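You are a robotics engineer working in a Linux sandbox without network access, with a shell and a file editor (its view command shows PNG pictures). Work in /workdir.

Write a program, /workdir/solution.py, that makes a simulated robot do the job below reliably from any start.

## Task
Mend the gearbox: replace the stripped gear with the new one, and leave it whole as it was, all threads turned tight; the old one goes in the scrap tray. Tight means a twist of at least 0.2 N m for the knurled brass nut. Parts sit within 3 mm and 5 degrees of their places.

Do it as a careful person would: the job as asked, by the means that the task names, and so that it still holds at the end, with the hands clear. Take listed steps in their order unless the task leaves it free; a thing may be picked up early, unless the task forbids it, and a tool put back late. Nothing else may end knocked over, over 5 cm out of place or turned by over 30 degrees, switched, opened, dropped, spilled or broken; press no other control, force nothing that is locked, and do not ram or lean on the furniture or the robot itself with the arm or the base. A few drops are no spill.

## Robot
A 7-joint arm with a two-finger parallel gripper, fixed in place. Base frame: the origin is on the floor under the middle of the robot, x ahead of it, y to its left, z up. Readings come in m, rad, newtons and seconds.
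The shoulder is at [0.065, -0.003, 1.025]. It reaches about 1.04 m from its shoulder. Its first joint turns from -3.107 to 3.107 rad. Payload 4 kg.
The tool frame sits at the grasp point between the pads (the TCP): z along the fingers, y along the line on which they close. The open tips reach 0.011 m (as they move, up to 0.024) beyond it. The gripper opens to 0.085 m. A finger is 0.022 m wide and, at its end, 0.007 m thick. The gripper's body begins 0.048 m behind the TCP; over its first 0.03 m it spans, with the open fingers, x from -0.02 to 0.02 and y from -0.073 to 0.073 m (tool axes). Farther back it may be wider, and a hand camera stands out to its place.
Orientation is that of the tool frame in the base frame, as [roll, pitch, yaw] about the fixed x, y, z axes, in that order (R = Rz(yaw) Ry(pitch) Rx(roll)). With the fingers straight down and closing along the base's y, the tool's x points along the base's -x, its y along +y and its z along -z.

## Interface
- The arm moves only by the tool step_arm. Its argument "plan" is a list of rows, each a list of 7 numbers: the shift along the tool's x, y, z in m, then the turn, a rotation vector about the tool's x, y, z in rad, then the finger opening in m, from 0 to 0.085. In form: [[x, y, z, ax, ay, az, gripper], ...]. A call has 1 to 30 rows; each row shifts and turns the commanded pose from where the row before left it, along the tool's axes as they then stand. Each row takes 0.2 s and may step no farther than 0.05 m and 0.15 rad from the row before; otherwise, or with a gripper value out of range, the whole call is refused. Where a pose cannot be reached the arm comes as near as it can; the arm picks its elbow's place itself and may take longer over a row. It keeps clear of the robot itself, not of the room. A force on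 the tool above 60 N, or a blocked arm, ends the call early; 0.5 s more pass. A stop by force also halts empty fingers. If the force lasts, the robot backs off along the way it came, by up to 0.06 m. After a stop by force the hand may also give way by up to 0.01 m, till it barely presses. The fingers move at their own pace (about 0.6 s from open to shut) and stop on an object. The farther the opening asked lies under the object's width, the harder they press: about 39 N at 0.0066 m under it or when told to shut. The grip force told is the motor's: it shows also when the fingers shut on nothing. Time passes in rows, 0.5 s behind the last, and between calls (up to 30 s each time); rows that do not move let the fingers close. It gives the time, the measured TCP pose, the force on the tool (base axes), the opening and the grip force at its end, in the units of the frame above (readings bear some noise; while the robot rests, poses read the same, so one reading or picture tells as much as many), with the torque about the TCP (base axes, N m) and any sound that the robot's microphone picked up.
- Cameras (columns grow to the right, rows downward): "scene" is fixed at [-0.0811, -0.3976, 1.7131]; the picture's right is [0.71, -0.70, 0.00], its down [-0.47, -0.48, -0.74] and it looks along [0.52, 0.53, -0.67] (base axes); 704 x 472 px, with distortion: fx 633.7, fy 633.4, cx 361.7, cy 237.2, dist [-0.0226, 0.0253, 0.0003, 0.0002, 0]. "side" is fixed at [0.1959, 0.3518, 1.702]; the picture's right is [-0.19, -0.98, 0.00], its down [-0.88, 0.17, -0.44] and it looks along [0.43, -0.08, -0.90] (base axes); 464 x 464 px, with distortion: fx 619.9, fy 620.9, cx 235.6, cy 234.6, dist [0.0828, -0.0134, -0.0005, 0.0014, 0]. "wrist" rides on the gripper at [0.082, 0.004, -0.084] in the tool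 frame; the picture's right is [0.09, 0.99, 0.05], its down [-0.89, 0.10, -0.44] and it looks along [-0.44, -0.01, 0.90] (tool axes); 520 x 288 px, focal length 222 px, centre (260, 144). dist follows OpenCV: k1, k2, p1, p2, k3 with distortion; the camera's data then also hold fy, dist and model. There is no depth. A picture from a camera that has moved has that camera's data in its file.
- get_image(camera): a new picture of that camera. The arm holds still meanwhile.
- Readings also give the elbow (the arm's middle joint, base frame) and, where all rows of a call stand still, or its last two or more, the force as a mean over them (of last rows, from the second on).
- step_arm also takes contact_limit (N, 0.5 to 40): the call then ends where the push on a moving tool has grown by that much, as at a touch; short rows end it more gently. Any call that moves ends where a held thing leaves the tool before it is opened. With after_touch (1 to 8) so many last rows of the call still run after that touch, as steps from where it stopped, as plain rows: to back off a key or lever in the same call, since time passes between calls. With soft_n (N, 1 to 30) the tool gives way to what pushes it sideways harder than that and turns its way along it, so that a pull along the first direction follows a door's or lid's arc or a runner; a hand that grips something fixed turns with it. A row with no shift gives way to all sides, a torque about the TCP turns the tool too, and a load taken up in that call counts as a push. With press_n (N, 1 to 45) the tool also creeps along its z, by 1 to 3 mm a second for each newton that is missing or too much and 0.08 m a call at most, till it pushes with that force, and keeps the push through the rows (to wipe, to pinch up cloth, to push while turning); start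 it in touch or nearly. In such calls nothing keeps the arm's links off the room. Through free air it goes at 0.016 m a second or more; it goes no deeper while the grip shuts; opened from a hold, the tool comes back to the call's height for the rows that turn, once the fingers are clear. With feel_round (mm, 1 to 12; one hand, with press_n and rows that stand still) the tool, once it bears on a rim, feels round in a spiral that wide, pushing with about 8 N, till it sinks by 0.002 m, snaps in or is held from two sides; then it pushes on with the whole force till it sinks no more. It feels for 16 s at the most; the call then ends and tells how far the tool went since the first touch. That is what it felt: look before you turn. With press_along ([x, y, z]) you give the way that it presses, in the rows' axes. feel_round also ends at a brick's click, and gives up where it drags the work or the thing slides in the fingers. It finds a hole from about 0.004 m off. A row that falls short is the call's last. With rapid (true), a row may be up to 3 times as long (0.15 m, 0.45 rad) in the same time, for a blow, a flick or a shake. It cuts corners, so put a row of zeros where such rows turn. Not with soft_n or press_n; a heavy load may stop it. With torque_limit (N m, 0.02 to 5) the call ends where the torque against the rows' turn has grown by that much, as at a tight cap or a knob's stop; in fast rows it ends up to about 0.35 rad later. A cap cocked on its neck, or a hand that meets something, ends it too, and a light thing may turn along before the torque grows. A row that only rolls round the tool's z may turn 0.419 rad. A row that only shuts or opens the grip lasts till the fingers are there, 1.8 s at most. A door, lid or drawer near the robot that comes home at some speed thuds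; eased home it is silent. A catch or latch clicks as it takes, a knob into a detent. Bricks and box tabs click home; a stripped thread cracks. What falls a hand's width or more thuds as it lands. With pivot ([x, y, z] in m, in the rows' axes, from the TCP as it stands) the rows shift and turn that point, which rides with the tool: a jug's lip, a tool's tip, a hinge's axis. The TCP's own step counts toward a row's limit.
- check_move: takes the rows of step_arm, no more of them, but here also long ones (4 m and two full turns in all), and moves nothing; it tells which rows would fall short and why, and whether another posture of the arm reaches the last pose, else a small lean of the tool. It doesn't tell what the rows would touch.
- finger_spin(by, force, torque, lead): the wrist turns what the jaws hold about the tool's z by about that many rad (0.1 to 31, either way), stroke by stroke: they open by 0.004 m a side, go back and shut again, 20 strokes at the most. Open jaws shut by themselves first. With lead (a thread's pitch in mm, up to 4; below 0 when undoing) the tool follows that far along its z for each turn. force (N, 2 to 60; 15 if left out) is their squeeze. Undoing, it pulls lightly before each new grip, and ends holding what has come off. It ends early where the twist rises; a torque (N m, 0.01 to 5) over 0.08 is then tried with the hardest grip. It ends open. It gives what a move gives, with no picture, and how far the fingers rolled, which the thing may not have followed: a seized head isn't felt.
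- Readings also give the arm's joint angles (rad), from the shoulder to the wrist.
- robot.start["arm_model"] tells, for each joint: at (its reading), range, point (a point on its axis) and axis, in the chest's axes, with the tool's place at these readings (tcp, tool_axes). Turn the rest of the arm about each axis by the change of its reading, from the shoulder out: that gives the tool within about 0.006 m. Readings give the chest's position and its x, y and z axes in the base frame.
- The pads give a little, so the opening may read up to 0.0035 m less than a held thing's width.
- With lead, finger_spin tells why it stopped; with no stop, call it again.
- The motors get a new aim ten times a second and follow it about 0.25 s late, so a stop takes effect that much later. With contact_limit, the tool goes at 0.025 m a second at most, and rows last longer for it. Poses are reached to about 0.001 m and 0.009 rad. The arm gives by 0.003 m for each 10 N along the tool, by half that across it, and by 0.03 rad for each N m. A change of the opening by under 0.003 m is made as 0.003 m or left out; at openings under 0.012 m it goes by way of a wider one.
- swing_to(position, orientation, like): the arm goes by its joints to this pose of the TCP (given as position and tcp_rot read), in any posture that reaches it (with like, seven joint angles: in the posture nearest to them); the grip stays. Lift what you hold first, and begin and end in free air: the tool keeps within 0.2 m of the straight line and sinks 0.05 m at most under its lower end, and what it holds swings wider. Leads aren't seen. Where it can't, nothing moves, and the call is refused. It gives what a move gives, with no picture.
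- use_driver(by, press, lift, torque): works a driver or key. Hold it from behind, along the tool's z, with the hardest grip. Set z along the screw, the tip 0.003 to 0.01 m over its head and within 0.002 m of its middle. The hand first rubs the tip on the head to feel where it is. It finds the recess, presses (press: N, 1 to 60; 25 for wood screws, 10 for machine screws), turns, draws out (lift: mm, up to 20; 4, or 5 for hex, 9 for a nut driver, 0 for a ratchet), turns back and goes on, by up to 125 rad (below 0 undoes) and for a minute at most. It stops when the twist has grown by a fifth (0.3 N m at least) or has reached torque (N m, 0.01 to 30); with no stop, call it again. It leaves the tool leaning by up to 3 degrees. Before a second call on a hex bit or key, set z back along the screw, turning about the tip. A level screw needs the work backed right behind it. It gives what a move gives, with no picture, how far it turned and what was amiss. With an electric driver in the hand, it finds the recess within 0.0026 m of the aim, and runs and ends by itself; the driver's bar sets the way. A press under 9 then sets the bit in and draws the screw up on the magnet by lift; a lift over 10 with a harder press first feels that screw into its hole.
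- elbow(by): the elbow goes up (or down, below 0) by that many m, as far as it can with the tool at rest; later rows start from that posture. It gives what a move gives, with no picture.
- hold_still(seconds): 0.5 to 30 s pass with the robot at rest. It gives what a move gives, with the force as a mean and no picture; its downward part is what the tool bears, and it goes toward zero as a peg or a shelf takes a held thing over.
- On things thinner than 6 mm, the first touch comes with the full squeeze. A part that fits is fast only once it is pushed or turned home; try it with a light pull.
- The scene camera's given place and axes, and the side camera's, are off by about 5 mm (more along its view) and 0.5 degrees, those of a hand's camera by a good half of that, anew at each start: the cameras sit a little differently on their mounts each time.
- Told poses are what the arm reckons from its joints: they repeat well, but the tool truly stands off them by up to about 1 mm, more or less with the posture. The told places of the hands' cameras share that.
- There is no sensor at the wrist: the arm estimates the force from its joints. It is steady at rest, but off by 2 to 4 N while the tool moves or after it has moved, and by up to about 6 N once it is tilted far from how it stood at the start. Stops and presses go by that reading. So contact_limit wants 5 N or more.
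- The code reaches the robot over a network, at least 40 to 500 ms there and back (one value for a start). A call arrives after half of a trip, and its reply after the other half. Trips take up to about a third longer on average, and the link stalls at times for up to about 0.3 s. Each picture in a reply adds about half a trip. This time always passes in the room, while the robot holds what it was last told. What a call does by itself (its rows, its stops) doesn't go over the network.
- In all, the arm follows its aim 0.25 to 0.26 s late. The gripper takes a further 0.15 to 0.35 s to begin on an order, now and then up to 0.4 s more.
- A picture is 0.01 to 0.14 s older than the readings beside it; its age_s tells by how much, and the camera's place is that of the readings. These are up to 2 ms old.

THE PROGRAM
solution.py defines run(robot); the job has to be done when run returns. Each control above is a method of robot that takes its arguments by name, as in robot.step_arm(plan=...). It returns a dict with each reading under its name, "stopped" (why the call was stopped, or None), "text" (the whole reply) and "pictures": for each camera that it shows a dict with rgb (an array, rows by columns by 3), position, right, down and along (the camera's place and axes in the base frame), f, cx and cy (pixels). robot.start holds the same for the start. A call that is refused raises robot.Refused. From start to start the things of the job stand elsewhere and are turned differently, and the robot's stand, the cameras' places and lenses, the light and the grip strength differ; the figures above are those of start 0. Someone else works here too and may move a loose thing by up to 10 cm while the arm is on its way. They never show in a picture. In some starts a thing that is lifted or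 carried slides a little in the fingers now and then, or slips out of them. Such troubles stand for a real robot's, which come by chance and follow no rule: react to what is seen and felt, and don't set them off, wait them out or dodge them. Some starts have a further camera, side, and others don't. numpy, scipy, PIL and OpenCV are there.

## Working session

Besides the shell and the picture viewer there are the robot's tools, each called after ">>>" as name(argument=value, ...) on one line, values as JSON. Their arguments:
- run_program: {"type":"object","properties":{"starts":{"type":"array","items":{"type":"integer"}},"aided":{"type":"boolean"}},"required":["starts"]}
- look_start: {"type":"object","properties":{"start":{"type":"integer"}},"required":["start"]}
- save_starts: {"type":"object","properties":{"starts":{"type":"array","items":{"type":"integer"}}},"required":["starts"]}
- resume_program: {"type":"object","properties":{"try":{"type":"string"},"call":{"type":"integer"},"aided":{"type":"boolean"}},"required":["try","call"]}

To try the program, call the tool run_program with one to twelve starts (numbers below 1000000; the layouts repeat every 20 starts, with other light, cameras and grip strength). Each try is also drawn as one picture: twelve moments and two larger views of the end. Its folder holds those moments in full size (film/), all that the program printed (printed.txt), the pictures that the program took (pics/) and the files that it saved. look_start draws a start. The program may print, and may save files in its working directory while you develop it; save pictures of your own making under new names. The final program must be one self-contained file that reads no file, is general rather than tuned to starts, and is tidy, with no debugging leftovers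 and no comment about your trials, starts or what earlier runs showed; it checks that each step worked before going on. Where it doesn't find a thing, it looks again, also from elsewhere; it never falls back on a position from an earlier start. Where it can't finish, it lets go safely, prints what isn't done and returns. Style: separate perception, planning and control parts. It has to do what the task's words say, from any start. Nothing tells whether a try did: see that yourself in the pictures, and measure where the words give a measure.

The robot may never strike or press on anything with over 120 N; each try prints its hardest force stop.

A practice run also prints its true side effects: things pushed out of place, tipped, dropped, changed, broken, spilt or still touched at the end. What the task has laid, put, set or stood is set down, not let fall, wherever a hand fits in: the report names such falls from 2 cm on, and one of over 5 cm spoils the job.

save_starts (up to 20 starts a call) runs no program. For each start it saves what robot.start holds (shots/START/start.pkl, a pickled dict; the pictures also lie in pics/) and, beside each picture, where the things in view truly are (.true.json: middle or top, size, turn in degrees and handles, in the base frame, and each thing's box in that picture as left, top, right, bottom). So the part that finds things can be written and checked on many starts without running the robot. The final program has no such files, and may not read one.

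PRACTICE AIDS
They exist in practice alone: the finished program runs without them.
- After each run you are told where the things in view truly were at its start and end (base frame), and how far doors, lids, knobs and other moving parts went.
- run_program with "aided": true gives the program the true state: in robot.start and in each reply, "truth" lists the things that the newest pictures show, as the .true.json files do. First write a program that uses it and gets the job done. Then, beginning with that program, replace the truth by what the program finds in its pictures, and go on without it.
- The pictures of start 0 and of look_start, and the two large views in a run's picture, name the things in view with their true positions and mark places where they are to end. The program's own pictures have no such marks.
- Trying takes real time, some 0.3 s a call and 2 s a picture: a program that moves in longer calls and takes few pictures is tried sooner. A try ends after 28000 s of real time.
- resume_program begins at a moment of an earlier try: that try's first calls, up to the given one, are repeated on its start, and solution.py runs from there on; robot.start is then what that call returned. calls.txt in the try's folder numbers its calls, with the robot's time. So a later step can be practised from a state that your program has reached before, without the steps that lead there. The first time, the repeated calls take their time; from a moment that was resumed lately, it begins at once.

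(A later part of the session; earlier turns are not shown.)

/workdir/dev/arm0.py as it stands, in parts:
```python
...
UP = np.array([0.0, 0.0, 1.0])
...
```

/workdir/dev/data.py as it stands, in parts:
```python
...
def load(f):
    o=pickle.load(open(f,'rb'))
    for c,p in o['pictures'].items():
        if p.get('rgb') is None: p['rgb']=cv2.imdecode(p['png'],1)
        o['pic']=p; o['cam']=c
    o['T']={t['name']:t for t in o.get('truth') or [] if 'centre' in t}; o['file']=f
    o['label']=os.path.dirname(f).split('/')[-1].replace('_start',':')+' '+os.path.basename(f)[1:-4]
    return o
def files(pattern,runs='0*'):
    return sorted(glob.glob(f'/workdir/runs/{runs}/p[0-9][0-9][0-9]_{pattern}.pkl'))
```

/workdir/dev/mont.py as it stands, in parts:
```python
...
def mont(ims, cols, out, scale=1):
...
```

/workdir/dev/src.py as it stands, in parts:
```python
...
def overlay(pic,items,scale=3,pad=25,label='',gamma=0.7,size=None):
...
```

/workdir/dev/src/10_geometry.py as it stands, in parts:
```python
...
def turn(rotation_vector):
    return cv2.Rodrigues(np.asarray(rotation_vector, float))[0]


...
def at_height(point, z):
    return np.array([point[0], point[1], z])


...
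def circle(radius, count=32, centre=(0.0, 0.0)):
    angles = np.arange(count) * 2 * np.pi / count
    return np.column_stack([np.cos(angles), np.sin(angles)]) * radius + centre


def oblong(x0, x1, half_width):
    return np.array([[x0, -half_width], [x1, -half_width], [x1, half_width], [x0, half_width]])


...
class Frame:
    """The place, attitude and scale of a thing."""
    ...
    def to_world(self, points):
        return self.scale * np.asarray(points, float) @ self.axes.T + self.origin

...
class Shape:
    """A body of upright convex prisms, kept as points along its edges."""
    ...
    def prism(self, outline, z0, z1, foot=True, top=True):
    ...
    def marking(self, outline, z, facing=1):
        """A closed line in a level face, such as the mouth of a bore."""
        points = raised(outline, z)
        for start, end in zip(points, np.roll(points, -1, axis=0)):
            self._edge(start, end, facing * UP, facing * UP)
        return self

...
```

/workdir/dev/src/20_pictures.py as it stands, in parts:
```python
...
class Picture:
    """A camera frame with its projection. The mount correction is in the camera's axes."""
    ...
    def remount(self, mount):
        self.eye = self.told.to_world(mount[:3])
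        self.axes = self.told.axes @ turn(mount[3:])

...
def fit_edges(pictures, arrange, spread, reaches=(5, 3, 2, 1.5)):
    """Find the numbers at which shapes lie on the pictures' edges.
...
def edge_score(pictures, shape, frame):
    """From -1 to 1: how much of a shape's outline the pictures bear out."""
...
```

```bash
cd /workdir && cat dev/src/20_pictures.py && cat dev/src.py dev/data.py dev/show.py dev/mont.py
```

```text
# ======================================================================================
# Perception: pictures, and fitting shapes to their edges
# ======================================================================================

def sample(image, pixels, interpolation=cv2.INTER_LINEAR):
    """Image values at an array of (column, row) places."""
    flat = np.clip(pixels, -5, 5000).reshape(-1, 2).astype(np.float32)
    padded = np.pad(flat, ((0, -len(flat) % 1024 or 1024), (0, 0))).reshape(-1, 1024, 2)
    values = cv2.remap(image, padded, None, interpolation, borderMode=cv2.BORDER_REPLICATE)
    values = values.reshape(-1, *image.shape[2:])[:len(flat)]
    return values.reshape(*pixels.shape[:-1], *image.shape[2:])


class Picture:
    """A camera frame with its projection. The mount correction is in the camera's axes."""

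    def __init__(self, data, mount=np.zeros(6)):
        self.rgb = cv2.GaussianBlur(np.asarray(data["rgb"], np.float32)[..., :3], (0, 0), 0.6)
        axes = np.column_stack([data["right"], data["down"], data["along"]])
        self.told = Frame(np.array(data["position"], float), Rotation.from_matrix(axes).as_matrix())
        self.focal = np.array([data["f"], data.get("fy", data["f"])], float)
        self.centre = np.array([data["cx"], data["cy"]], float) - 0.5
        self.distortion = np.array(data.get("dist", []), float)
        self.usable = np.zeros(self.rgb.shape[:2], np.float32)
        self.usable[2:-2, 2:-2] = 1
        self.remount(mount)

        # Edge direction as a doubled angle, weighted by how plain the edge is.
        across = cv2.Sobel(self.rgb, cv2.CV_32F, 1, 0, scale=1 / 8)
        down = cv2.Sobel(self.rgb, cv2.CV_32F, 0, 1, scale=1 / 8)
        xx, yy, xy = (np.sum(v, axis=2) for v in (across * across, down * down, across * down))
        self.slope = np.sqrt(xx + yy)
        self.grain = float(np.percentile(self.slope, 35))
        self.light = cv2.GaussianBlur(self.rgb.mean(axis=2), (0, 0), 2.5)
        faint = 0.05 * self.light + 1.5 * self.grain + 0.3
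        self.edges = np.dstack([xx - yy, 2 * xy]) / (xx + yy + faint ** 2)[..., None]

    def remount(self, mount):
        self.eye = self.told.to_world(mount[:3])
        self.axes = self.told.axes @ turn(mount[3:])

    def project(self, points):
        local = (points - self.eye) @ self.axes
        flat = local[..., :2] / np.maximum(local[..., 2:], 1e-3)
        if self.distortion.size >= 5:
            k1, k2, p1, p2, k3 = self.distortion[:5]
            x, y = np.moveaxis(np.clip(flat, -0.9, 0.9), -1, 0)
            r2 = x * x + y * y
            skew = np.stack([2 * p1 * x * y + p2 * (r2 + 2 * x * x),
                             2 * p2 * x * y + p1 * (r2 + 2 * y * y)], axis=-1)
            flat = flat * (1 + r2 * (k1 + r2 * (k2 + r2 * k3)))[..., None] + skew
        return flat * self.focal + self.centre

    def hide(self, points):
        """Leave out the part of the picture that a convex body covers."""
        pixels = np.clip(self.project(points), -3000, 3000).astype(np.int32)
        cv2.fillConvexPoly(self.usable, cv2.convexHull(pixels), 0)

    def shows(self, pixels):
        return sample(self.usable, pixels, cv2.INTER_NEAREST) > 0.5

    def colours(self, points):
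        return sample(self.rgb, self.project(points))

    def outline(self, shape, frame):
        """A shape's visible edges: their points in its frame, pixels and pixel normals."""
        points, tangents = shape.seen_from(frame.to_local(self.eye))
        pixels = self.project(frame.to_world(points))
        along = unit(self.project(frame.to_world(points + 1e-4 * tangents)) - pixels)
        return points, pixels, np.column_stack([along[:, 1], -along[:, 0]])

    def agreement(self, pixels, normals):
        """From -1 to 1: how well the picture's edges run with the given ones."""
        x, y = normals[..., 0], normals[..., 1]
        found = sample(self.edges, pixels)
        return (found[..., 0] * (x * x - y * y) + found[..., 1] * 2 * x * y) * self.shows(pixels)

    def nearest_edges(self, pixels, normals, reach):
        """The edge found along each normal within so many pixels, and its weight."""
        offsets = np.arange(-reach - 0.75, reach + 0.8, 0.25)
        lines = pixels[:, None] + offsets[:, None] * normals[:, None]
        beside = (normals[:, ::-1] * [0.7, -0.7])[:, None]
        profile = sum(sample(self.rgb, lines + k * beside, cv2.INTER_CUBIC) for k in (-1, 0, 1)) / 3
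        slope = np.linalg.norm(profile[:, 4:] - profile[:, :-4], axis=2)
        slope = ndimage.gaussian_filter1d(slope, 1.2, axis=1, mode="nearest")
        before, here, after, offsets = slope[:, :-2], slope[:, 1:-1], slope[:, 2:], offsets[3:-3]
        merit = np.sqrt(here) * np.exp(-0.8 * (offsets / reach) ** 2) * (here > np.maximum(before, after))
        best = np.arange(len(pixels)), merit.argmax(axis=1)
        bend = np.maximum(2 * here[best] - before[best] - after[best], 1e-6)
        shift = offsets[best[1]] + 0.125 * np.clip((after[best] - before[best]) / bend, -1, 1)
        found = pixels + shift[:, None] * normals
        return found, np.clip(self.agreement(found, normals), 0, 1) * (merit[best] > 0)


def fit_edges(pictures, arrange, spread, reaches=(5, 3, 2, 1.5)):
    """Find the numbers at which shapes lie on the pictures' edges.

    arrange(numbers) lists (shape, frame) pairs; spread tells how far from zero each
    number is likely to be.
    """
    spread = np.asarray(spread, float)
    free = np.flatnonzero(spread)
    numbers = np.zeros(len(spread))
    for reach in reaches:
        matches, weights = [], []
        for index, (shape, frame) in enumerate(arrange(numbers)):
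            for picture in pictures:
                points, pixels, normals = picture.outline(shape, frame)
                found, weight = picture.nearest_edges(pixels, normals, reach)
                matches.append((picture, index, points, normals, found))
                weights.append(weight)

        def misses(trial):
            frames = [frame for _, frame in arrange(trial)]
            return np.concatenate([
                np.sum((picture.project(frames[index].to_world(points)) - found) * normals, axis=1)
                for picture, index, points, normals, found in matches])

        miss = misses(numbers)
        slopes = np.column_stack([(misses(numbers + 1e-3 * row) - miss) * 1e3
                                  for row in np.diag(spread)[free]])
        step = np.zeros(len(free))
        for _ in range(8):
            weight = np.concatenate(weights) / (1 + ((miss + slopes @ step) / (0.3 * reach)) ** 2)
            normal = slopes.T @ (slopes * weight[:, None]) + np.eye(len(free))
            step = -np.linalg.solve(normal, slopes.T @ (weight * miss) + numbers[free] / spread[free])
        numbers[free] += step * spread[free]
    return numbers


def edge_score(pictures, shape, frame):
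    """From -1 to 1: how much of a shape's outline the pictures bear out."""
    total = count = 0.0
    for picture in pictures:
        _, pixels, normals = picture.outline(shape, frame)
        total += picture.agreement(pixels, normals).sum()
        count += max(picture.shows(pixels).sum(), 0.7 * len(pixels))
    return total / max(count, 1)


import glob,sys
sys.path.insert(0,'/workdir/dev')
for _f in sorted(glob.glob('/workdir/dev/src/*.py')): exec(compile(open(_f).read(),_f,'exec'))
from data import load,files
from mont import mont
np.set_printoptions(precision=2,suppress=True,linewidth=220)
def overlay(pic,items,scale=3,pad=25,label='',gamma=0.7,size=None):
    px=np.vstack([pic.outline(s,f)[1] for s,f in items])
    c=(px.min(0)+px.max(0))/2; h=(px.max(0)-px.min(0))/2+pad
    if size: scale=size/(2*h.max()); h=np.array([h.max()]*2)
    M=np.array([[scale,0,-(c[0]-h[0])*scale],[0,scale,-(c[1]-h[1])*scale]])
    im=cv2.warpAffine(pic.rgb,M,(int(2*h[0]*scale),int(2*h[1]*scale)),flags=cv2.INTER_CUBIC)
    im=(255*(np.clip(im,0,255)/255)**gamma).astype(np.uint8)[...,::-1].copy()
    for p in px[pic.shows(px)]: cv2.circle(im,tuple(np.round((p-c+h)*scale*16).astype(int)),12,(0,255,0),-1,cv2.LINE_AA,4)
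    cv2.putText(im,label,(3,12),0,0.4,(0,255,255),1)
    return im
import pickle,glob,cv2,os,numpy as np
def load(f):
    o=pickle.load(open(f,'rb'))
    for c,p in o['pictures'].items():
        if p.get('rgb') is None: p['rgb']=cv2.imdecode(p['png'],1)
        o['pic']=p; o['cam']=c
    o['T']={t['name']:t for t in o.get('truth') or [] if 'centre' in t}; o['file']=f
    o['label']=os.path.dirname(f).split('/')[-1].replace('_start',':')+' '+os.path.basename(f)[1:-4]
    return o
def files(pattern,runs='0*'):
    return sorted(glob.glob(f'/workdir/runs/{runs}/p[0-9][0-9][0-9]_{pattern}.pkl'))
import sys,glob,pickle,cv2,os
sys.path.insert(0,'/workdir/dev')
from mont import mont
from data import load
cols,scale=int(sys.argv[1]),float(sys.argv[2])
crop=os.environ.get('CROP'); gam=float(os.environ.get('GAMMA',1))
ims=[]
for spec in sys.argv[3:]:
    run,n=spec.split(':')
    for f in sorted(glob.glob(f'/workdir/runs/{run}/p*_{n}.pkl')+glob.glob(f'/workdir/runs/{run}/p{n}_*.pkl')):
        o=load(f); im=o['pic']['rgb'][...,::-1].copy()
        if crop:
            x0,y0,x1,y1=map(int,crop.split(',')); im=im[y0:y1,x0:x1]
        im=(255*(im/255.)**gam).astype('uint8')
        im=cv2.resize(im,None,fx=scale,fy=scale,interpolation=cv2.INTER_CUBIC if scale>=1 else cv2.INTER_AREA)
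        cv2.putText(im,o['label'],(4,16),0,0.5,(0,255,255),1); ims.append(im)
mont(ims,cols,'/workdir/view/a.png')
import sys, cv2, numpy as np
def mont(ims, cols, out, scale=1):
    ims=[cv2.imread(i) if isinstance(i,str) else i for i in ims]
    ims=[cv2.resize(i,None,fx=scale,fy=scale,interpolation=cv2.INTER_CUBIC if scale>1 else cv2.INTER_AREA) for i in ims]
    h=max(i.shape[0] for i in ims); w=max(i.shape[1] for i in ims)
    rows=(len(ims)+cols-1)//cols
    M=np.zeros((rows*h,cols*w,3),np.uint8)
    for k,i in enumerate(ims):
        r,c=divmod(k,cols); M[r*h:r*h+i.shape[0],c*w:c*w+i.shape[1]]=i
    cv2.imwrite(out,M)
if __name__=='__main__':
    mont(sys.argv[4:],int(sys.argv[2]),sys.argv[1],float(sys.argv[3]))
```

```bash
cd /workdir && cat dev/arm0.py dev/aided.py dev/debug.py
```

```text
import numpy as np, cv2
from scipy.spatial.transform import Rotation
UP = np.array([0.0, 0.0, 1.0])
FINGERS_DOWN = np.diag([-1.0, 1.0, -1.0])
def turn(v): return Rotation.from_rotvec(v).as_matrix()
def wrap(a, period=2*np.pi): return (a + period/2) % period - period/2
def attitude(yaw, lean): return turn(lean) @ turn(yaw*UP) @ FINGERS_DOWN
class Arm:
    def __init__(self, robot):
        self.robot = robot
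        self.opening = 0.085
        self.hip = np.array(robot.start['arm_model']['point'][0][:2])
        self._read(robot.start); self._adopt()
    def _read(self, reply):
        self.reply = reply
        self.position = np.array(reply['position'], float)
        self.axes = Rotation.from_euler('xyz', reply['tcp_rot']).as_matrix()
        self.width = reply['gripper_width']
        self.joints = np.array(reply['joint angles'], float)
        return reply
    def azimuth(self, p): return np.arctan2(p[1]-self.hip[1], p[0]-self.hip[0])
    def _adopt(self):
        axis = np.cross(-UP, self.axes[:,2]); n=np.linalg.norm(axis)
        self.lean = axis/max(n,1e-9)*np.arctan2(n,-self.axes[2,2])
        level = turn(-self.lean) @ self.axes @ FINGERS_DOWN
        guess = self.joints[6]-np.pi+self.azimuth(self.position)
        self.yaw = guess+wrap(np.arctan2(level[1,0],level[0,0])-guess)
        self.aim = self.position.copy()
    def swing(self, p, yaw, lean=np.zeros(3)):
        az=self.azimuth(p)
        self._read(self.robot.swing_to(position=[float(v) for v in p], orientation=Rotation.from_matrix(attitude(yaw,lean)).as_euler('xyz').tolist(), like=[float(az),0.8,0,1.2,0,1.15,float(np.pi-az+yaw)]))
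        self.aim,self.yaw,self.lean=np.array(p,float),yaw,np.array(lean,float)
    def move(self, p=None, yaw=None, lean=None, opening=None, step=0.035, roll=0.14, **options):
        p=self.aim if p is None else np.array(p,float); yaw=self.yaw if yaw is None else yaw; lean=self.lean if lean is None else np.array(lean,float)
        if opening is not None: self.opening=float(opening)
        p0,y0,l0=self.aim,self.yaw,self.lean
        n=max(1,int(np.ceil(max(np.linalg.norm(p-p0)/step,(abs(yaw-y0)+np.linalg.norm(lean-l0))/roll))))
        Rs=[attitude(y0+(yaw-y0)*k/n,l0+(lean-l0)*k/n) for k in range(n+1)]
        rows=[[*(a.T@(p-p0)/n).tolist(),*Rotation.from_matrix(a.T@b).as_rotvec().tolist(),self.opening] for a,b in zip(Rs,Rs[1:])]
        for k in range(0,n,30):
            o=self._read(self.robot.step_arm(plan=rows[k:k+30],**options))
            if o['stopped'] or 'out of reach' in o['text']: break
        if 'out of reach' in o['text'] or 'feel_round' in options: self._adopt()
        elif o['stopped']:
            d=p-p0
            if "row's line" in o['stopped'] and d@d>1e-8:
                t=(self.position-p0)@d/(d@d); self.aim=p0+t*d; t=np.clip(t,0,1); self.yaw=y0+(yaw-y0)*t; self.lean=l0+(lean-l0)*t
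            else: self._adopt()
        else:
            self.aim,self.yaw,self.lean=p.copy(),yaw,lean
            if 'press_n' in options: self.aim[2]=self.position[2]-0.0003*options['press_n']
        return o
    def height(self,z,**o): return self.move([*self.aim[:2],z],**o)
    def grip(self,w): return self.move(opening=w)
NUT,BR,OLD,NEW,TRAY='knurled brass nut','bearing bridge','stripped gear','new gear','scrap tray'
class Quit(Exception): pass
def run(robot):
    try: job(robot)
    except Quit as e: print('QUIT',e)
def job(robot):
    a=Arm(robot); T={}
    def upd(o):
        for t in o.get('truth') or []:
            if 'centre' in t:
                t=dict(t,centre=np.array(t['centre'])); old=T.get(t['name'])
                if old is not None and t['name'] not in(held[0],'leaflet','knurled nut','square pillar','pillar stand') and np.linalg.norm(old['centre']-t['centre'])>0.012: print('MOVED',t['name'],old['centre'],t['centre'],old['yaw'],t['yaw'],t['tilt'],'call',robot.k)
                T[t['name']]=t
    held=[None]
    def pic(tag,cam='wrist'):
        robot.tag=tag; upd(robot.get_image(camera=cam))
    upd(robot.start)
    w=robot.start['pictures']['wrist']; Rc=a.axes.T@np.array([w['right'],w['down'],w['along']]).T; tc=a.axes.T@(w['position']-a.position)
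    def stand(target,z,yaw,v=-0.15):
        R=attitude(yaw,np.zeros(3)); ray=R@Rc@[0,v,1]; off=R@tc
        cam=target-ray*(target[2]-z-off[2])/ray[2]
        p=cam-off; r=p[:2]-a.hip; m=np.sqrt(0.725**2-(z+0.31-1.025)**2)
        if np.linalg.norm(r)>m: p[:2]=a.hip+r*m/np.linalg.norm(r)
        return p
    S=(T[NUT]['centre']+T[OLD]['centre'])/2; s=T[BR]['size'][0]/0.122; Y=np.radians(T[BR]['yaw']); zb=T[BR]['foot_top_z'][1]; zt=zb-0.063*s
    ax=np.array([np.cos(Y),np.sin(Y),0]); sd=np.cross(UP,ax); HI=zb+0.062
    at=lambda p,z: np.array([p[0],p[1],z])
    a.swing(stand(at(S,zt)+[-0.04,0.1,0],0.97,Y,0),Y); pic('survey')
    a.move(stand(at(S,zt)+[-0.04,-0.15,0],0.97,Y,0)); pic('survey'); pic('scene','scene')
    a.move(at(S,zb+0.11)+0.03*ax-0.04*sd); pic('cal')
    a.move(at(S,zb+0.06)+0.04*sd+0.01*ax); pic('cal')
    a.move(at(S,zb+0.06)+0.025*sd,Y+1.1); pic('cal')
    a.move(at(S,zb+0.06)-0.025*sd,Y-1.6); pic('cal')
    a.swing(at(S,zb+0.06),Y); pic('cal')
    a.grip(0); a.height(zb+0.02,step=0.002,contact_limit=6); pic('touch'); print('tip',a.position[2]-T[NUT]['foot_top_z'][1])
    ztouch=a.position[2]
    a.height(ztouch+0.01); a.grip(0.04); a.height(ztouch-0.0115*s,contact_limit=8); pic('nutopen')
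    held[0]=NUT
    for k in range(6):
        o=a._read(robot.finger_spin(by=-31.0,force=40,lead=-1.0)); a._adopt()
        if o['stopped'] and 'come off' in o['stopped']: break
    else: raise Quit('nut stuck')
    a.opening=0.015
    a.height(HI,step=0.006); a.swing(at(S,HI),Y); pic('heldnut')
    def spot(points,r):
        best=None
        for dx in np.arange(-0.1,0.03,0.01):
            for dy in np.arange(-0.25,0.25,0.01):
                p=at(S,zt)+[dx,dy,0]; ok=np.linalg.norm(p[:2]-a.hip)<0.68
                for q in points:
                    q=p+q*ax; d=q-S
                    ok&=np.hypot(max(abs(d@ax)-0.085,0),max(abs(d@sd)-0.04,0))>r
                    for n in (NUT,NEW,TRAY):
                        if n in T and n!=held[0]: ok&=np.linalg.norm((q-T[n]['centre'])[:2])>r+T[n]['size'][0]*0.65
                if ok and (best is None or np.hypot(dx*2,dy)<best[0]): best=(np.hypot(dx*2,dy),p)
        return best[1]
    def rel(n,tag):
        d=a.axes.T@(T[n]['centre']-a.position); robot.note('REL',tag,np.round(d*1000,1),T[n]['tilt'],a.width)
        if np.linalg.norm(d)>0.04 or a.width<0.016:
            print('DROPPED',n,tag,T[n]['centre'],T[n]['tilt'],'call',robot.k); return None
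        if abs(d[0]-0.0078*(n==BR))>0.002 or T[n]['tilt']>2 or d[2]>0.0265: print('SLID',n,tag,np.round(d*1000,1),T[n]['tilt'],'call',robot.k)
        return a.axes@d
    def pick(n,tag):
        held[0]=None
        a.height(max(HI,a.aim[2]),lean=np.zeros(3)); pic('scene','scene')
        for k in range(3):
            c=T[n]['centre'].copy()
            a.move(stand(c,HI,Y),Y,opening=0.085); pic('far'+tag)
            if np.linalg.norm(c-T[n]['centre'])>0.01: continue
            a.move(stand(c,c[2]+0.06,Y,-0.05)); pic('near'+tag)
            if np.linalg.norm(c-T[n]['centre'])<0.003: break
            a.height(HI)
        if T[n]['tilt']>8 and not (n==NUT and T[n]['tilt']>172): raise Quit('tilted %s %s'%(n,T[n]))
        yaw=Y
        if n==BR:
            yaw=np.radians(T[n]['yaw']); c=c+0.0078*s*np.array([np.cos(yaw),np.sin(yaw),0])
        z=T[n]['foot_top_z'][0]+0.0255+(0.0095*s if n in(OLD,NEW) else 0)
        a.move(at(c,z+0.025),yaw,opening=0.045); pic('over'+tag)
        if 'out of reach' in a.reply['text']: raise Quit('reach')
        a.height(z,contact_limit=8); a.grip(0.01); held[0]=n; pic('grip'+tag); rel(n,'grip')
        a.height(HI,step=0.01); pic('held'+tag)
        if rel(n,'lift') is None: pick(n,tag)
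    def put(n,p,zlow,tag):
        while True:
            a.move(at(p,HI),Y); pic('held'+tag)
            if rel(n,'carry') is not None:
                a.height(zlow+0.015); a.height(zlow-0.01,step=0.002,contact_limit=6); pic('down'+tag)
                if rel(n,'down') is not None: break
            if n!=OLD: held[0]=None; return
            pick(n,tag)
        a.grip(0.045); a.height(HI); pic('left'+tag); held[0]=None
    def seat(n,zfoot,tag):
        while True:
            pick(n,tag)
            a.move(at(S,HI),Y); a.swing(at(S,HI),Y); pic('held'+tag)
            d=rel(n,'carry')
            if d is None: continue
            if n==BR: d=d+0.0078*s*ax
            if np.linalg.norm(d[:2])>0.0016: a.move(at(S-d,HI))
            a.height(zfoot+0.015,step=0.003,contact_limit=6); pic('in'+tag)
            if rel(n,'in') is None: continue
            for k in range(3):
                print(tag,'left %.0f'%(1000*(T[n]['foot_top_z'][0]-zfoot)),end='; ')
                if T[n]['foot_top_z'][0]<zfoot+0.0018: break
                a._read(robot.step_arm(plan=[[0,0,0,0,0,0,a.opening]]*10,press_n=8,feel_round=3)); a._adopt(); pic('in'+tag)
            else: raise Quit('not in')
            print(); return
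    put(NUT,spot([0],0.05),zt+0.026,'nut')
    a.move(at(S,HI),Y,opening=0.085); pic('stud'); a.height(zb+0.035,opening=0.045)
    a.height(zb+0.015,contact_limit=8); a.grip(0.01); held[0]=BR; pic('gripbridge'); a.height(HI,step=0.005); pic('heldbridge'); rel(BR,'lift')
    put(BR,spot([-0.055,-0.03,0,0.04],0.045),zt+0.025,'bridge')
    a.move(stand(at(S,zb-0.01),HI,Y),Y,opening=0.085); pic('oldgear'); a.move(at(S,HI),opening=0.035)
    a.height(zb+0.004,contact_limit=8); a.grip(0.01); held[0]=OLD; pic('gripold'); a.height(HI+0.005,step=0.005); pic('heldold'); rel(OLD,'lift')
    a.move(stand(T[TRAY]['centre'],HI+0.03,Y,-0.3)); pic('tray')
    put(OLD,T[TRAY]['centre'],zt+0.039,'old')
    seat(NEW,zb-0.031*s,'new'); a.grip(0.035); a.height(HI); a.swing(stand(at(S,zb-0.01),HI,Y),Y); a.grip(0.085); pic('newin')
    seat(BR,zb-0.01*s,'bridge'); a.grip(0.04); a.height(HI); a.swing(at(S,HI),Y); a.grip(0.085); pic('bridgein')
    seat(NUT,zb+0.006,'nut')
    a.move(yaw=a.yaw-1.2,press_n=5)
    for k in range(5):
        o=a._read(robot.finger_spin(by=31.0,force=20,lead=1.0,torque=0.35)); a._adopt(); a.opening=0.04
        if o['stopped']: print(o['stopped']); break
    a.height(HI); a.swing(at(S,HI),Y); a.grip(0.085); pic('done'); a.height(0.95)
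    print('nut foot',T[NUT]['foot_top_z'][0],'bridge top',zb, 'nut yaw',T[NUT]['yaw'])


import pickle as _pickle, sys as _sys, time as _time
class _Log:
    def __init__(s, robot):
        s.r=robot; s.start=robot.start; s.Refused=robot.Refused; s.n=0; s.k=0; s.last=robot.start; s.f=open('log.txt','w'); s.tag=None
        _pickle.dump(robot.start,open('start.pkl','wb'))
    def note(s,*a):
        print('  #',*a,file=s.f); s.f.flush()
    def __getattr__(s,name):
        def call(**kw):
            if s.k>700: raise SystemExit("call cap")
            try: o=getattr(s.r,name)(**kw)
            except s.Refused as e:
                s.k+=1; print(s.k,name,'REFUSED',e,file=s.f); s.f.flush(); raise
            s.k+=1
            fr=_sys._getframe(1); st=[]
            while fr and fr.f_code.co_name not in('run',): st.append(fr.f_code.co_name); fr=fr.f_back
            if name=='get_image':
                tag=s.tag or (st[1] if len(st)>1 else 'x'); s.tag=None
                d=dict(o,reading={k:v for k,v in s.last.items() if k not in('pictures','truth')},stack=st,call=s.k)
                d['pictures']={c:dict(p,rgb=None,png=cv2.imencode('.png',p['rgb'])[1]) for c,p in o['pictures'].items()}
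                _pickle.dump(d,open(f'p{s.n:03d}_{tag}.pkl','wb'))
                tr=' '.join(f"{t['name'].split()[0]}{t['centre']}y{t['yaw']:.0f}t{t['tilt']}" for t in o.get('truth') or [] if 'centre' in t and t['name'] in('new gear','bearing bridge','knurled brass nut','stripped gear') and np.linalg.norm(np.array(t['centre'])-s.last['position'])<0.06)
                print(s.k,'PIC',s.n,tag,kw['camera'],tr,file=s.f); s.n+=1
            elif 'position' in o:
                s.last=o
                ex={k:v for k,v in o.items() if k not in ('stopped','text','time_s','position','tcp_rot','wrist_force','moment','gripper_width','grip_force','joint angles','elbow','chest position','chest axes','truth','pictures','arm_model','mean force') and not k.startswith('joints allow') and not k.startswith('stopped')}
                stop=(o['stopped'] or '').replace("the force on the tool changed by as much as was asked; the commanded pose now lies on the row's line, as far along as the tool got",'TOUCH')
                print(s.k,o['time_s'],name if name!='step_arm' else '','<'.join(st[1:3]),{k:(round(v,3) if isinstance(v,float) else v) for k,v in kw.items() if k not in('plan','position','orientation','like')} or '',o['position'],o['tcp_rot'],'F',o['wrist_force'],'M',o['moment'][2],'w',o['gripper_width'],o['grip_force'],ex or '',stop,file=s.f)
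            s.f.flush()
            return o
        return call
_run=run
def run(robot):
    global LOG
    LOG=_Log(robot); t=_time.time(); c=_time.process_time()
    _run(LOG)
    print('real %.0f cpu %.0f'%(_time.time()-t,_time.process_time()-c))
```

```bash
cd /workdir && python3 dev/show.py 3 1 011_start1:cal 011_start1:survey 011_start1:stud 011_start1:heldnut && ls runs/011_start1 | tr '\n' ' '
```

```text
calls.txt film film.png log.txt p000_survey.pkl p001_survey.pkl p002_scene.pkl p003_cal.pkl p004_cal.pkl p005_cal.pkl p006_cal.pkl p007_cal.pkl p008_touch.pkl p009_nutopen.pkl p010_heldnut.pkl p011_heldnut.pkl p012_downnut.pkl p013_leftnut.pkl p014_stud.pkl p015_gripbridge.pkl p016_heldbridge.pkl p017_heldbridge.pkl p018_downbridge.pkl p019_leftbridge.pkl p020_oldgear.pkl p021_gripold.pkl p022_heldold.pkl p023_tray.pkl p024_heldold.pkl p025_downold.pkl p026_leftold.pkl p027_scene.pkl p028_farnew.pkl p029_nearnew.pkl p030_overnew.pkl p031_gripnew.pkl p032_heldnew.pkl p033_heldnew.pkl p034_innew.pkl p035_newin.pkl p036_scene.pkl p037_farbridge.pkl p038_nearbridge.pkl p039_overbridge.pkl p040_gripbridge.pkl p041_heldbridge.pkl p042_heldbridge.pkl p043_inbridge.pkl p044_bridgein.pkl p045_scene.pkl p046_farnut.pkl p047_nearnut.pkl p048_overnut.pkl p049_gripnut.pkl p050_heldnut.pkl p051_heldnut.pkl p052_innut.pkl p053_done.pkl pics printed.txt solution.py start.pkl 
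```

View /workdir/view/a.png

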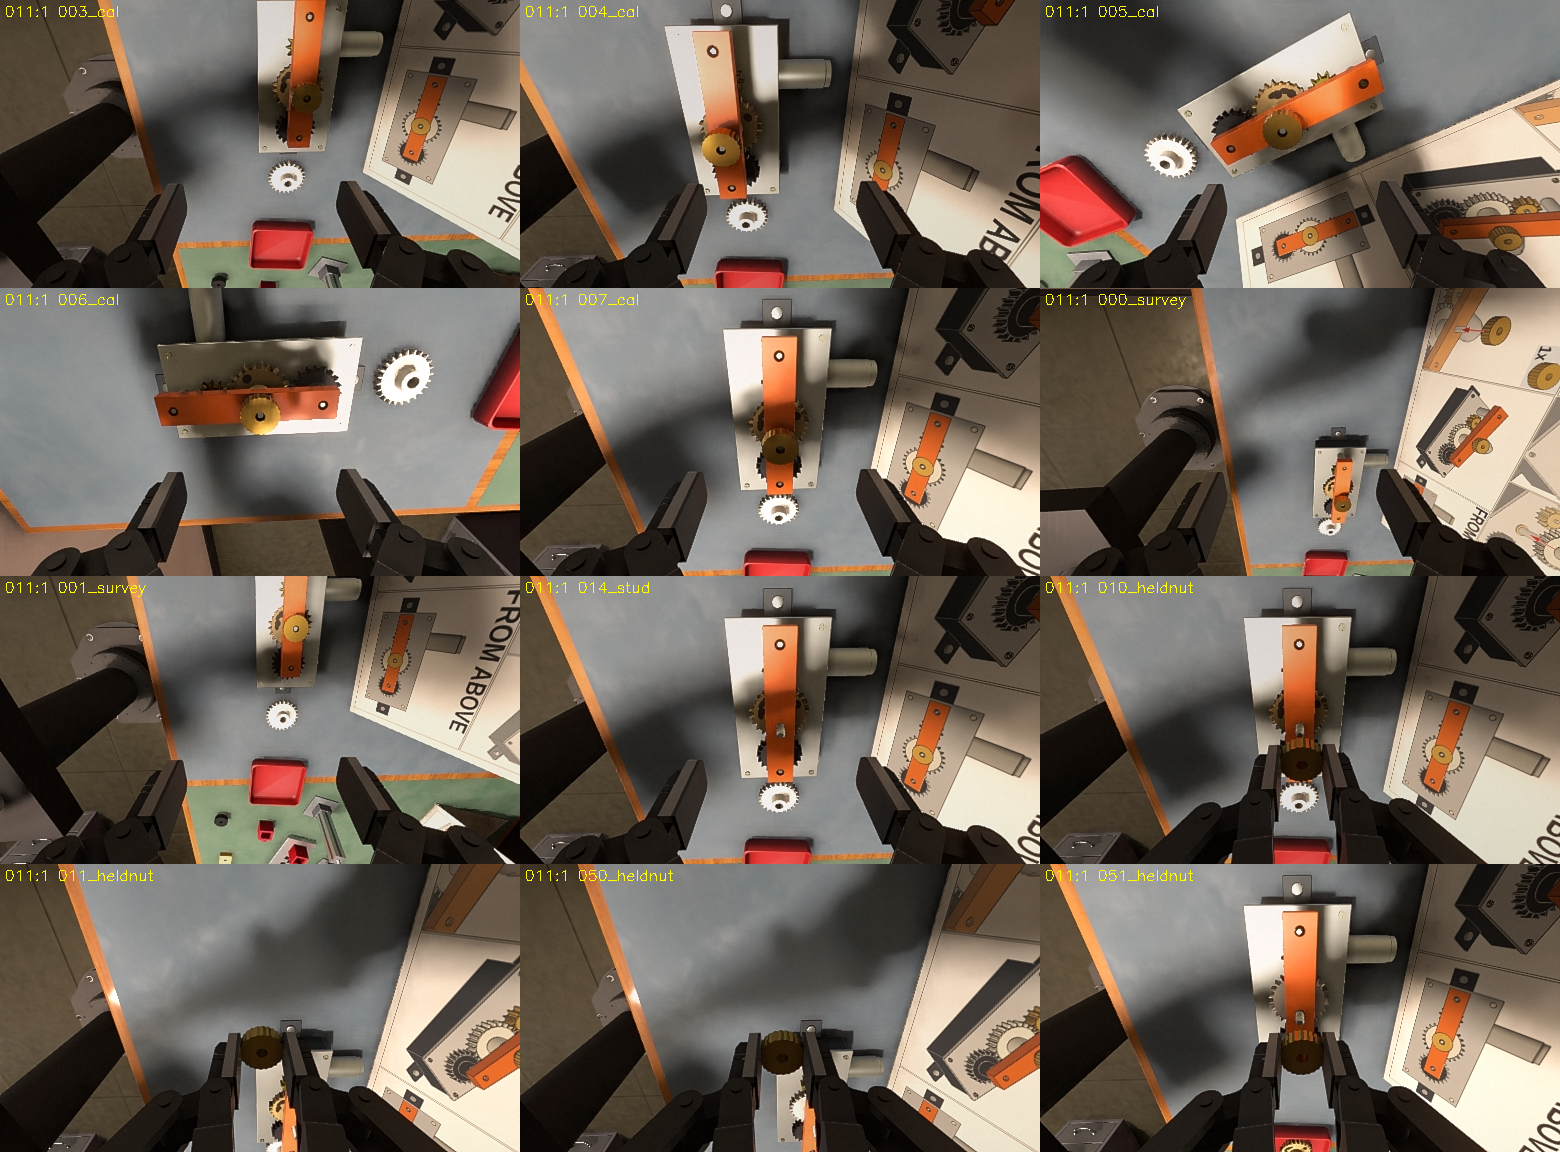

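View /workdir/start0/pics/000_scene.png

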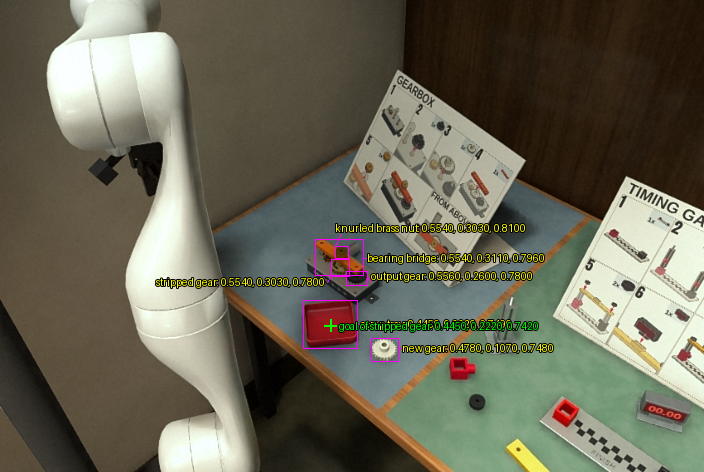

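```bash
cd /workdir && cat > dev/t_dims.py <<'EOF'
from src import *
import time,os
BR,NUT='bearing bridge','knurled brass nut'
bridge=Shape().prism(oblong(-0.0688,0.0532,0.0107),-0.0098,0)
hole=Shape(0.002).marking(circle(0.0033,12),0)
plate=Shape().marking(oblong(-0.071,0.077,0.038),0)
nut=Shape().prism(circle(0.0125),-0.010,0)
nuthole=Shape(0.002).marking(circle(0.0033,12),0)
rows=[];ims=[]
for run in sorted(glob.glob('/workdir/runs/01[12]_*')):
    os_=[load(f) for f in files('cal',os.path.basename(run))]
    if not os_: continue
    T={}
    for o in [load(f) for f in files('survey',os.path.basename(run))+files('scene',os.path.basename(run))[:1]]+os_: T.update(o['T'])
    pics=[Picture(o['pic']) for o in os_]
    s=T[BR]['size'][0]/0.122; Y=np.radians(T[BR]['yaw']); zb=T[BR]['foot_top_z'][1]
    S=at_height(T[NUT]['centre'],zb); ztop=T[NUT]['foot_top_z'][1]
    def arrange(n):
        for p in pics: p.remount(n[:6])
        F=Frame(S+n[6:9],turn((Y+n[9])*UP),s*(1+n[10]))
        sub=lambda o,k: Frame(F.to_world(o),F.axes@np.diag(1+np.array(k)),F.scale)
        return [(bridge,sub([n[11],0,0],[0,n[12],n[13]])),(plate,sub([n[14],n[15],-0.032+n[16]],[n[17],n[18],0])),
          (nut,sub([0,0,(ztop-zb)/s+n[19]],[n[20],n[20],n[21]])),(nuthole,sub([0,0,(ztop-zb)/s+n[19]],[n[22],n[22],0])),
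          (hole,sub([0.043+n[23],0,0],[n[25],n[25],0])),(hole,sub([-0.058+n[24],0,0],[n[25],n[25],0]))]
    sp=np.array([.003]*3+[.006]*3+[.003]*3+[.02,.02]+[0]*15)
    t=time.time(); n0=fit_edges(pics,arrange,sp,(7,5,3,2)); dt=time.time()-t
    sp[11:]=[.002,.1,.2,.003,.003,.003,.1,.1,.002,.1,.2,.3,.002,.002,.3]
    n=n0+fit_edges(pics,lambda n:arrange(n+n0),sp,(3,2,2,1.5,1.5))
    it=arrange(n)
    print(os.path.basename(run),'%.2f'%dt,'s %.3f'%s,'mount',n[:3]*1e3,n[3:6]*1e3,'dS',n[6:9]*1e3,'yaw %.2f ds %.3f'%(np.degrees(n[9]),n[10]),np.array([edge_score(pics,*i) for i in it]))
    rows.append([n[11]*1e3,10.7*(1+n[12]),9.8*(1+n[13]),n[14]*1e3-71*(1+n[17]),n[14]*1e3+77*(1+n[17]),n[15]*1e3,38*(1+n[18]),-32+n[16]*1e3,(ztop-zb)/s*1e3+n[19]*1e3,12.5*(1+n[20]),10*(1+n[21]),3.3*(1+n[22]),43+n[23]*1e3,-58+n[24]*1e3,3.3*(1+n[25])])
    ims+=[overlay(pics[k],it,size=380,pad=8,label=os_[k]['label']) for k in (2,)]
print('brx brw brt px0 px1 py pw pz nutz nutr nutt nuth h1 h2 hr'); print(np.array(rows)); print(np.median(rows,0))
mont(ims[:12],4,'/workdir/view/a.png')
EOF
cd dev && python3 t_dims.py
```

```text
011_start1 0.12 s 1.033 mount [-2.9  -4.81 -5.57] [-0.73  2.24  0.15] dS [ 0.17 -0.09 -2.09] yaw 0.22 ds -0.000 [0.74 0.8  0.55 0.81 0.9  0.95]
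011_start2 0.14 s 1.016 mount [-1.74  2.15  0.84] [-4.03 -3.34 -1.01] dS [ 0.02  0.68 -0.13] yaw -0.02 ds -0.003 [0.73 0.78 0.51 0.78 0.9  0.92]
011_start3 0.13 s 0.992 mount [-1.94 -3.79 -2.1 ] [0.36 4.   2.24] dS [ 0.19 -0.43 -0.15] yaw 0.36 ds -0.007 [0.73 0.78 0.47 0.72 0.83 0.88]
012_start20 0.13 s 1.000 mount [-3.6  -0.1  -0.17] [ 1.73 -0.1  -3.96] dS [ 0.52 -0.02  0.  ] yaw -0.21 ds -0.004 [0.72 0.83 0.55 0.77 0.9  0.81]
012_start27 0.13 s 0.992 mount [ 1.76 -0.35 -1.91] [ 4.34 -5.7  -1.37] dS [ 0.02  0.12 -1.42] yaw 0.08 ds -0.003 [0.71 0.79 0.48 0.82 0.85 0.85]
012_start28 0.13 s 0.975 mount [-0.65 -4.4  -3.84] [-7.97 -0.59  0.2 ] dS [-0.07  0.52 -1.9 ] yaw -0.19 ds 0.006 [0.71 0.82 0.58 0.65 0.87 0.91]
012_start29 0.13 s 1.008 mount [ 0.81  1.27 -1.85] [-3.27  4.47 -5.47] dS [-0.31 -0.59 -2.11] yaw -0.07 ds 0.001 [0.76 0.82 0.58 0.88 0.91 0.92]
012_start4 0.13 s 0.959 mount [-2.53 -0.38 -1.09] [-4.59 -0.88 -0.22] dS [ 0.02  0.52 -0.65] yaw 0.08 ds -0.003 [0.7  0.78 0.49 0.76 0.82 0.89]
012_start5 0.12 s 0.975 mount [-1.08 -2.8  -1.44] [-9.02  0.28 -0.41] dS [-0.32 -0.04  1.33] yaw -0.23 ds -0.006 [0.77 0.83 0.61 0.76 0.91 0.94]
012_start6 0.13 s 1.000 mount [ 2.85 -0.83  1.35] [-3.05 -1.26  2.74] dS [0.33 1.2  0.29] yaw 0.18 ds -0.010 [0.73 0.82 0.57 0.66 0.89 0.94]
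012_start7 0.13 s 0.992 mount [0.79 3.01 2.48] [ 0.72 -1.07  1.14] dS [-0.23  0.32  0.34] yaw 0.05 ds 0.001 [0.68 0.78 0.42 0.65 0.86 0.92]
012_start8 0.13 s 0.975 mount [-1.44 -1.84 -5.56] [1.82 5.13 5.46] dS [ 0.01 -0.34 -2.74] yaw -0.27 ds -0.002 [0.75 0.8  0.56 0.73 0.87 0.92]
012_start9 0.13 s 1.008 mount [ 2.53  1.05 -1.07] [3.75 0.3  4.94] dS [ 0.14 -0.94 -0.75] yaw -0.24 ds -0.003 [0.74 0.83 0.53 0.84 0.89 0.92]
brx brw brt px0 px1 py pw pz nutz nutr nutt nuth h1 h2 hr
[[  0.2   10.51   9.72 -71.3   76.99   0.11  38.51 -32.16  14.6   12.36   8.85   3.18  42.91 -58.03   3.38]
 [  0.18  10.51   9.75 -71.39  76.95   0.13  38.57 -32.07  14.48  12.38   8.82   3.14  42.91 -58.11   3.39]
 [ -0.05  10.47  10.04 -71.53  77.3    0.14  39.04 -32.16  16.06  12.29   9.13   2.85  43.09 -58.21   3.46]
 [  0.25  10.49  10.04 -71.28  77.32  -0.01  38.75 -32.39  16.32  12.32   9.06   3.1   42.96 -58.01   3.39]
 [  0.13  10.52   9.97 -71.56  77.26   0.1   38.86 -32.47  14.69  12.21   9.18   2.99  42.88 -58.14   3.41]
 [  0.09  10.49   9.92 -71.34  76.89  -0.07  38.64 -32.06  14.48  12.22   9.27   3.07  42.85 -58.09   3.41]
 [  0.22  10.53   9.57 -71.31  77.02   0.09  38.56 -32.18  15.69  12.33   9.15   3.13  42.89 -58.12   3.4 ]
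 [  0.1   10.5    9.94 -71.2   76.89   0.02  38.55 -32.1   14.94  12.24   9.22   3.13  42.89 -58.1    3.41]
 [  0.12  10.41  10.4  -71.2   77.11   0.    38.67 -32.22  14.37  12.29   8.64   3.09  42.91 -57.99   3.36]
 [  0.18  10.48  10.41 -71.22  77.16   0.15  38.78 -32.66  15.24  12.25   9.06   3.15  42.89 -58.03   3.39]
 [  0.17  10.52   9.95 -71.29  77.07   0.09  38.72 -32.23  14.67  12.25   9.3    3.22  42.95 -58.06   3.37]
 [  0.03  10.49  10.25 -71.55  77.25  -0.04  38.88 -32.31  14.55  12.23   9.05   3.07  42.95 -58.19   3.36]
 [  0.27  10.5    9.9  -71.2   77.23   0.08  38.6  -32.27  15.92  12.24   9.2    3.17  43.01 -57.96   3.4 ]]
[  0.17  10.5    9.95 -71.3   77.11   0.09  38.67 -32.22  14.69  12.25   9.13   3.13  42.91 -58.09   3.39]
```

View /workdir/view/a.png

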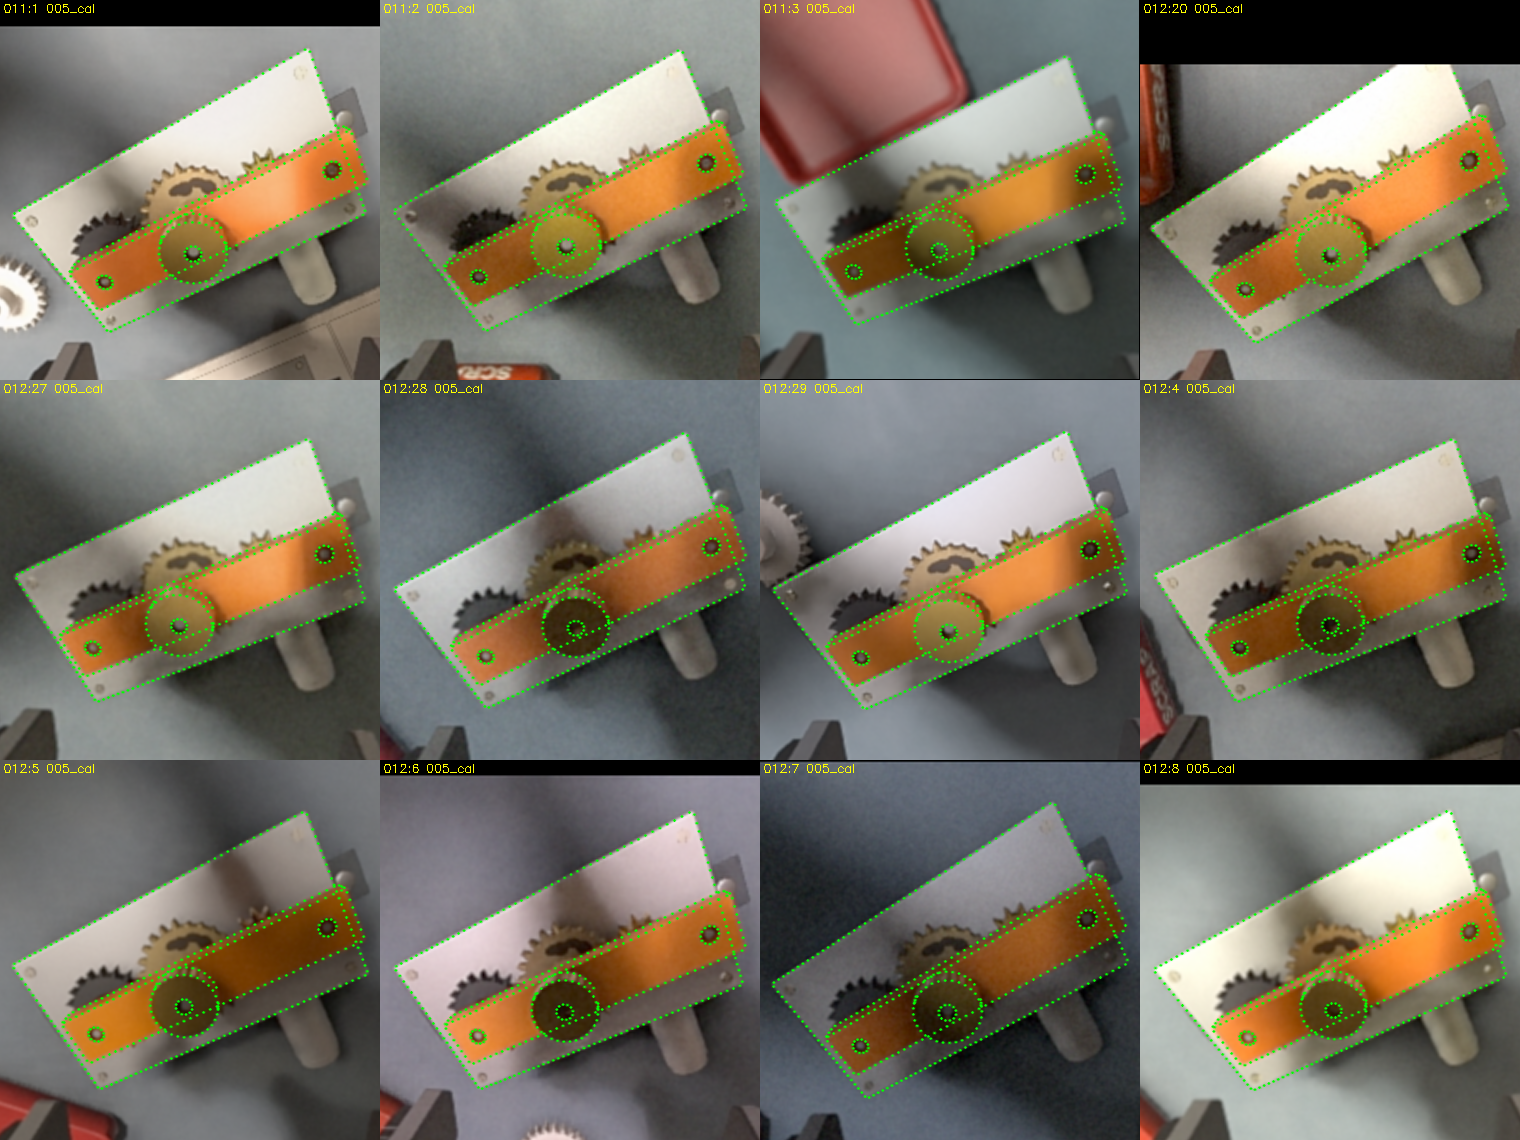

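```bash
cd /workdir
CROP=150,30,370,250 python3 dev/show.py 5 1.4 011_start1:nearnew 011_start3:nearnew 012_start4:nearnew 012_start7:nearnew 012_start9:nearnew 011_start1:overnew 011_start3:overnew 012_start4:gripnew 012_start5:newin 012_start5:oldgear 011_start1:tray 011_start3:tray 012_start20:tray 012_start7:tray 012_start8:leftold 011_start1:nearnut 011_start3:nearnut 012_start4:overnut 012_start8:farnut 012_start27:nearnut
```

```text
(no output)
```

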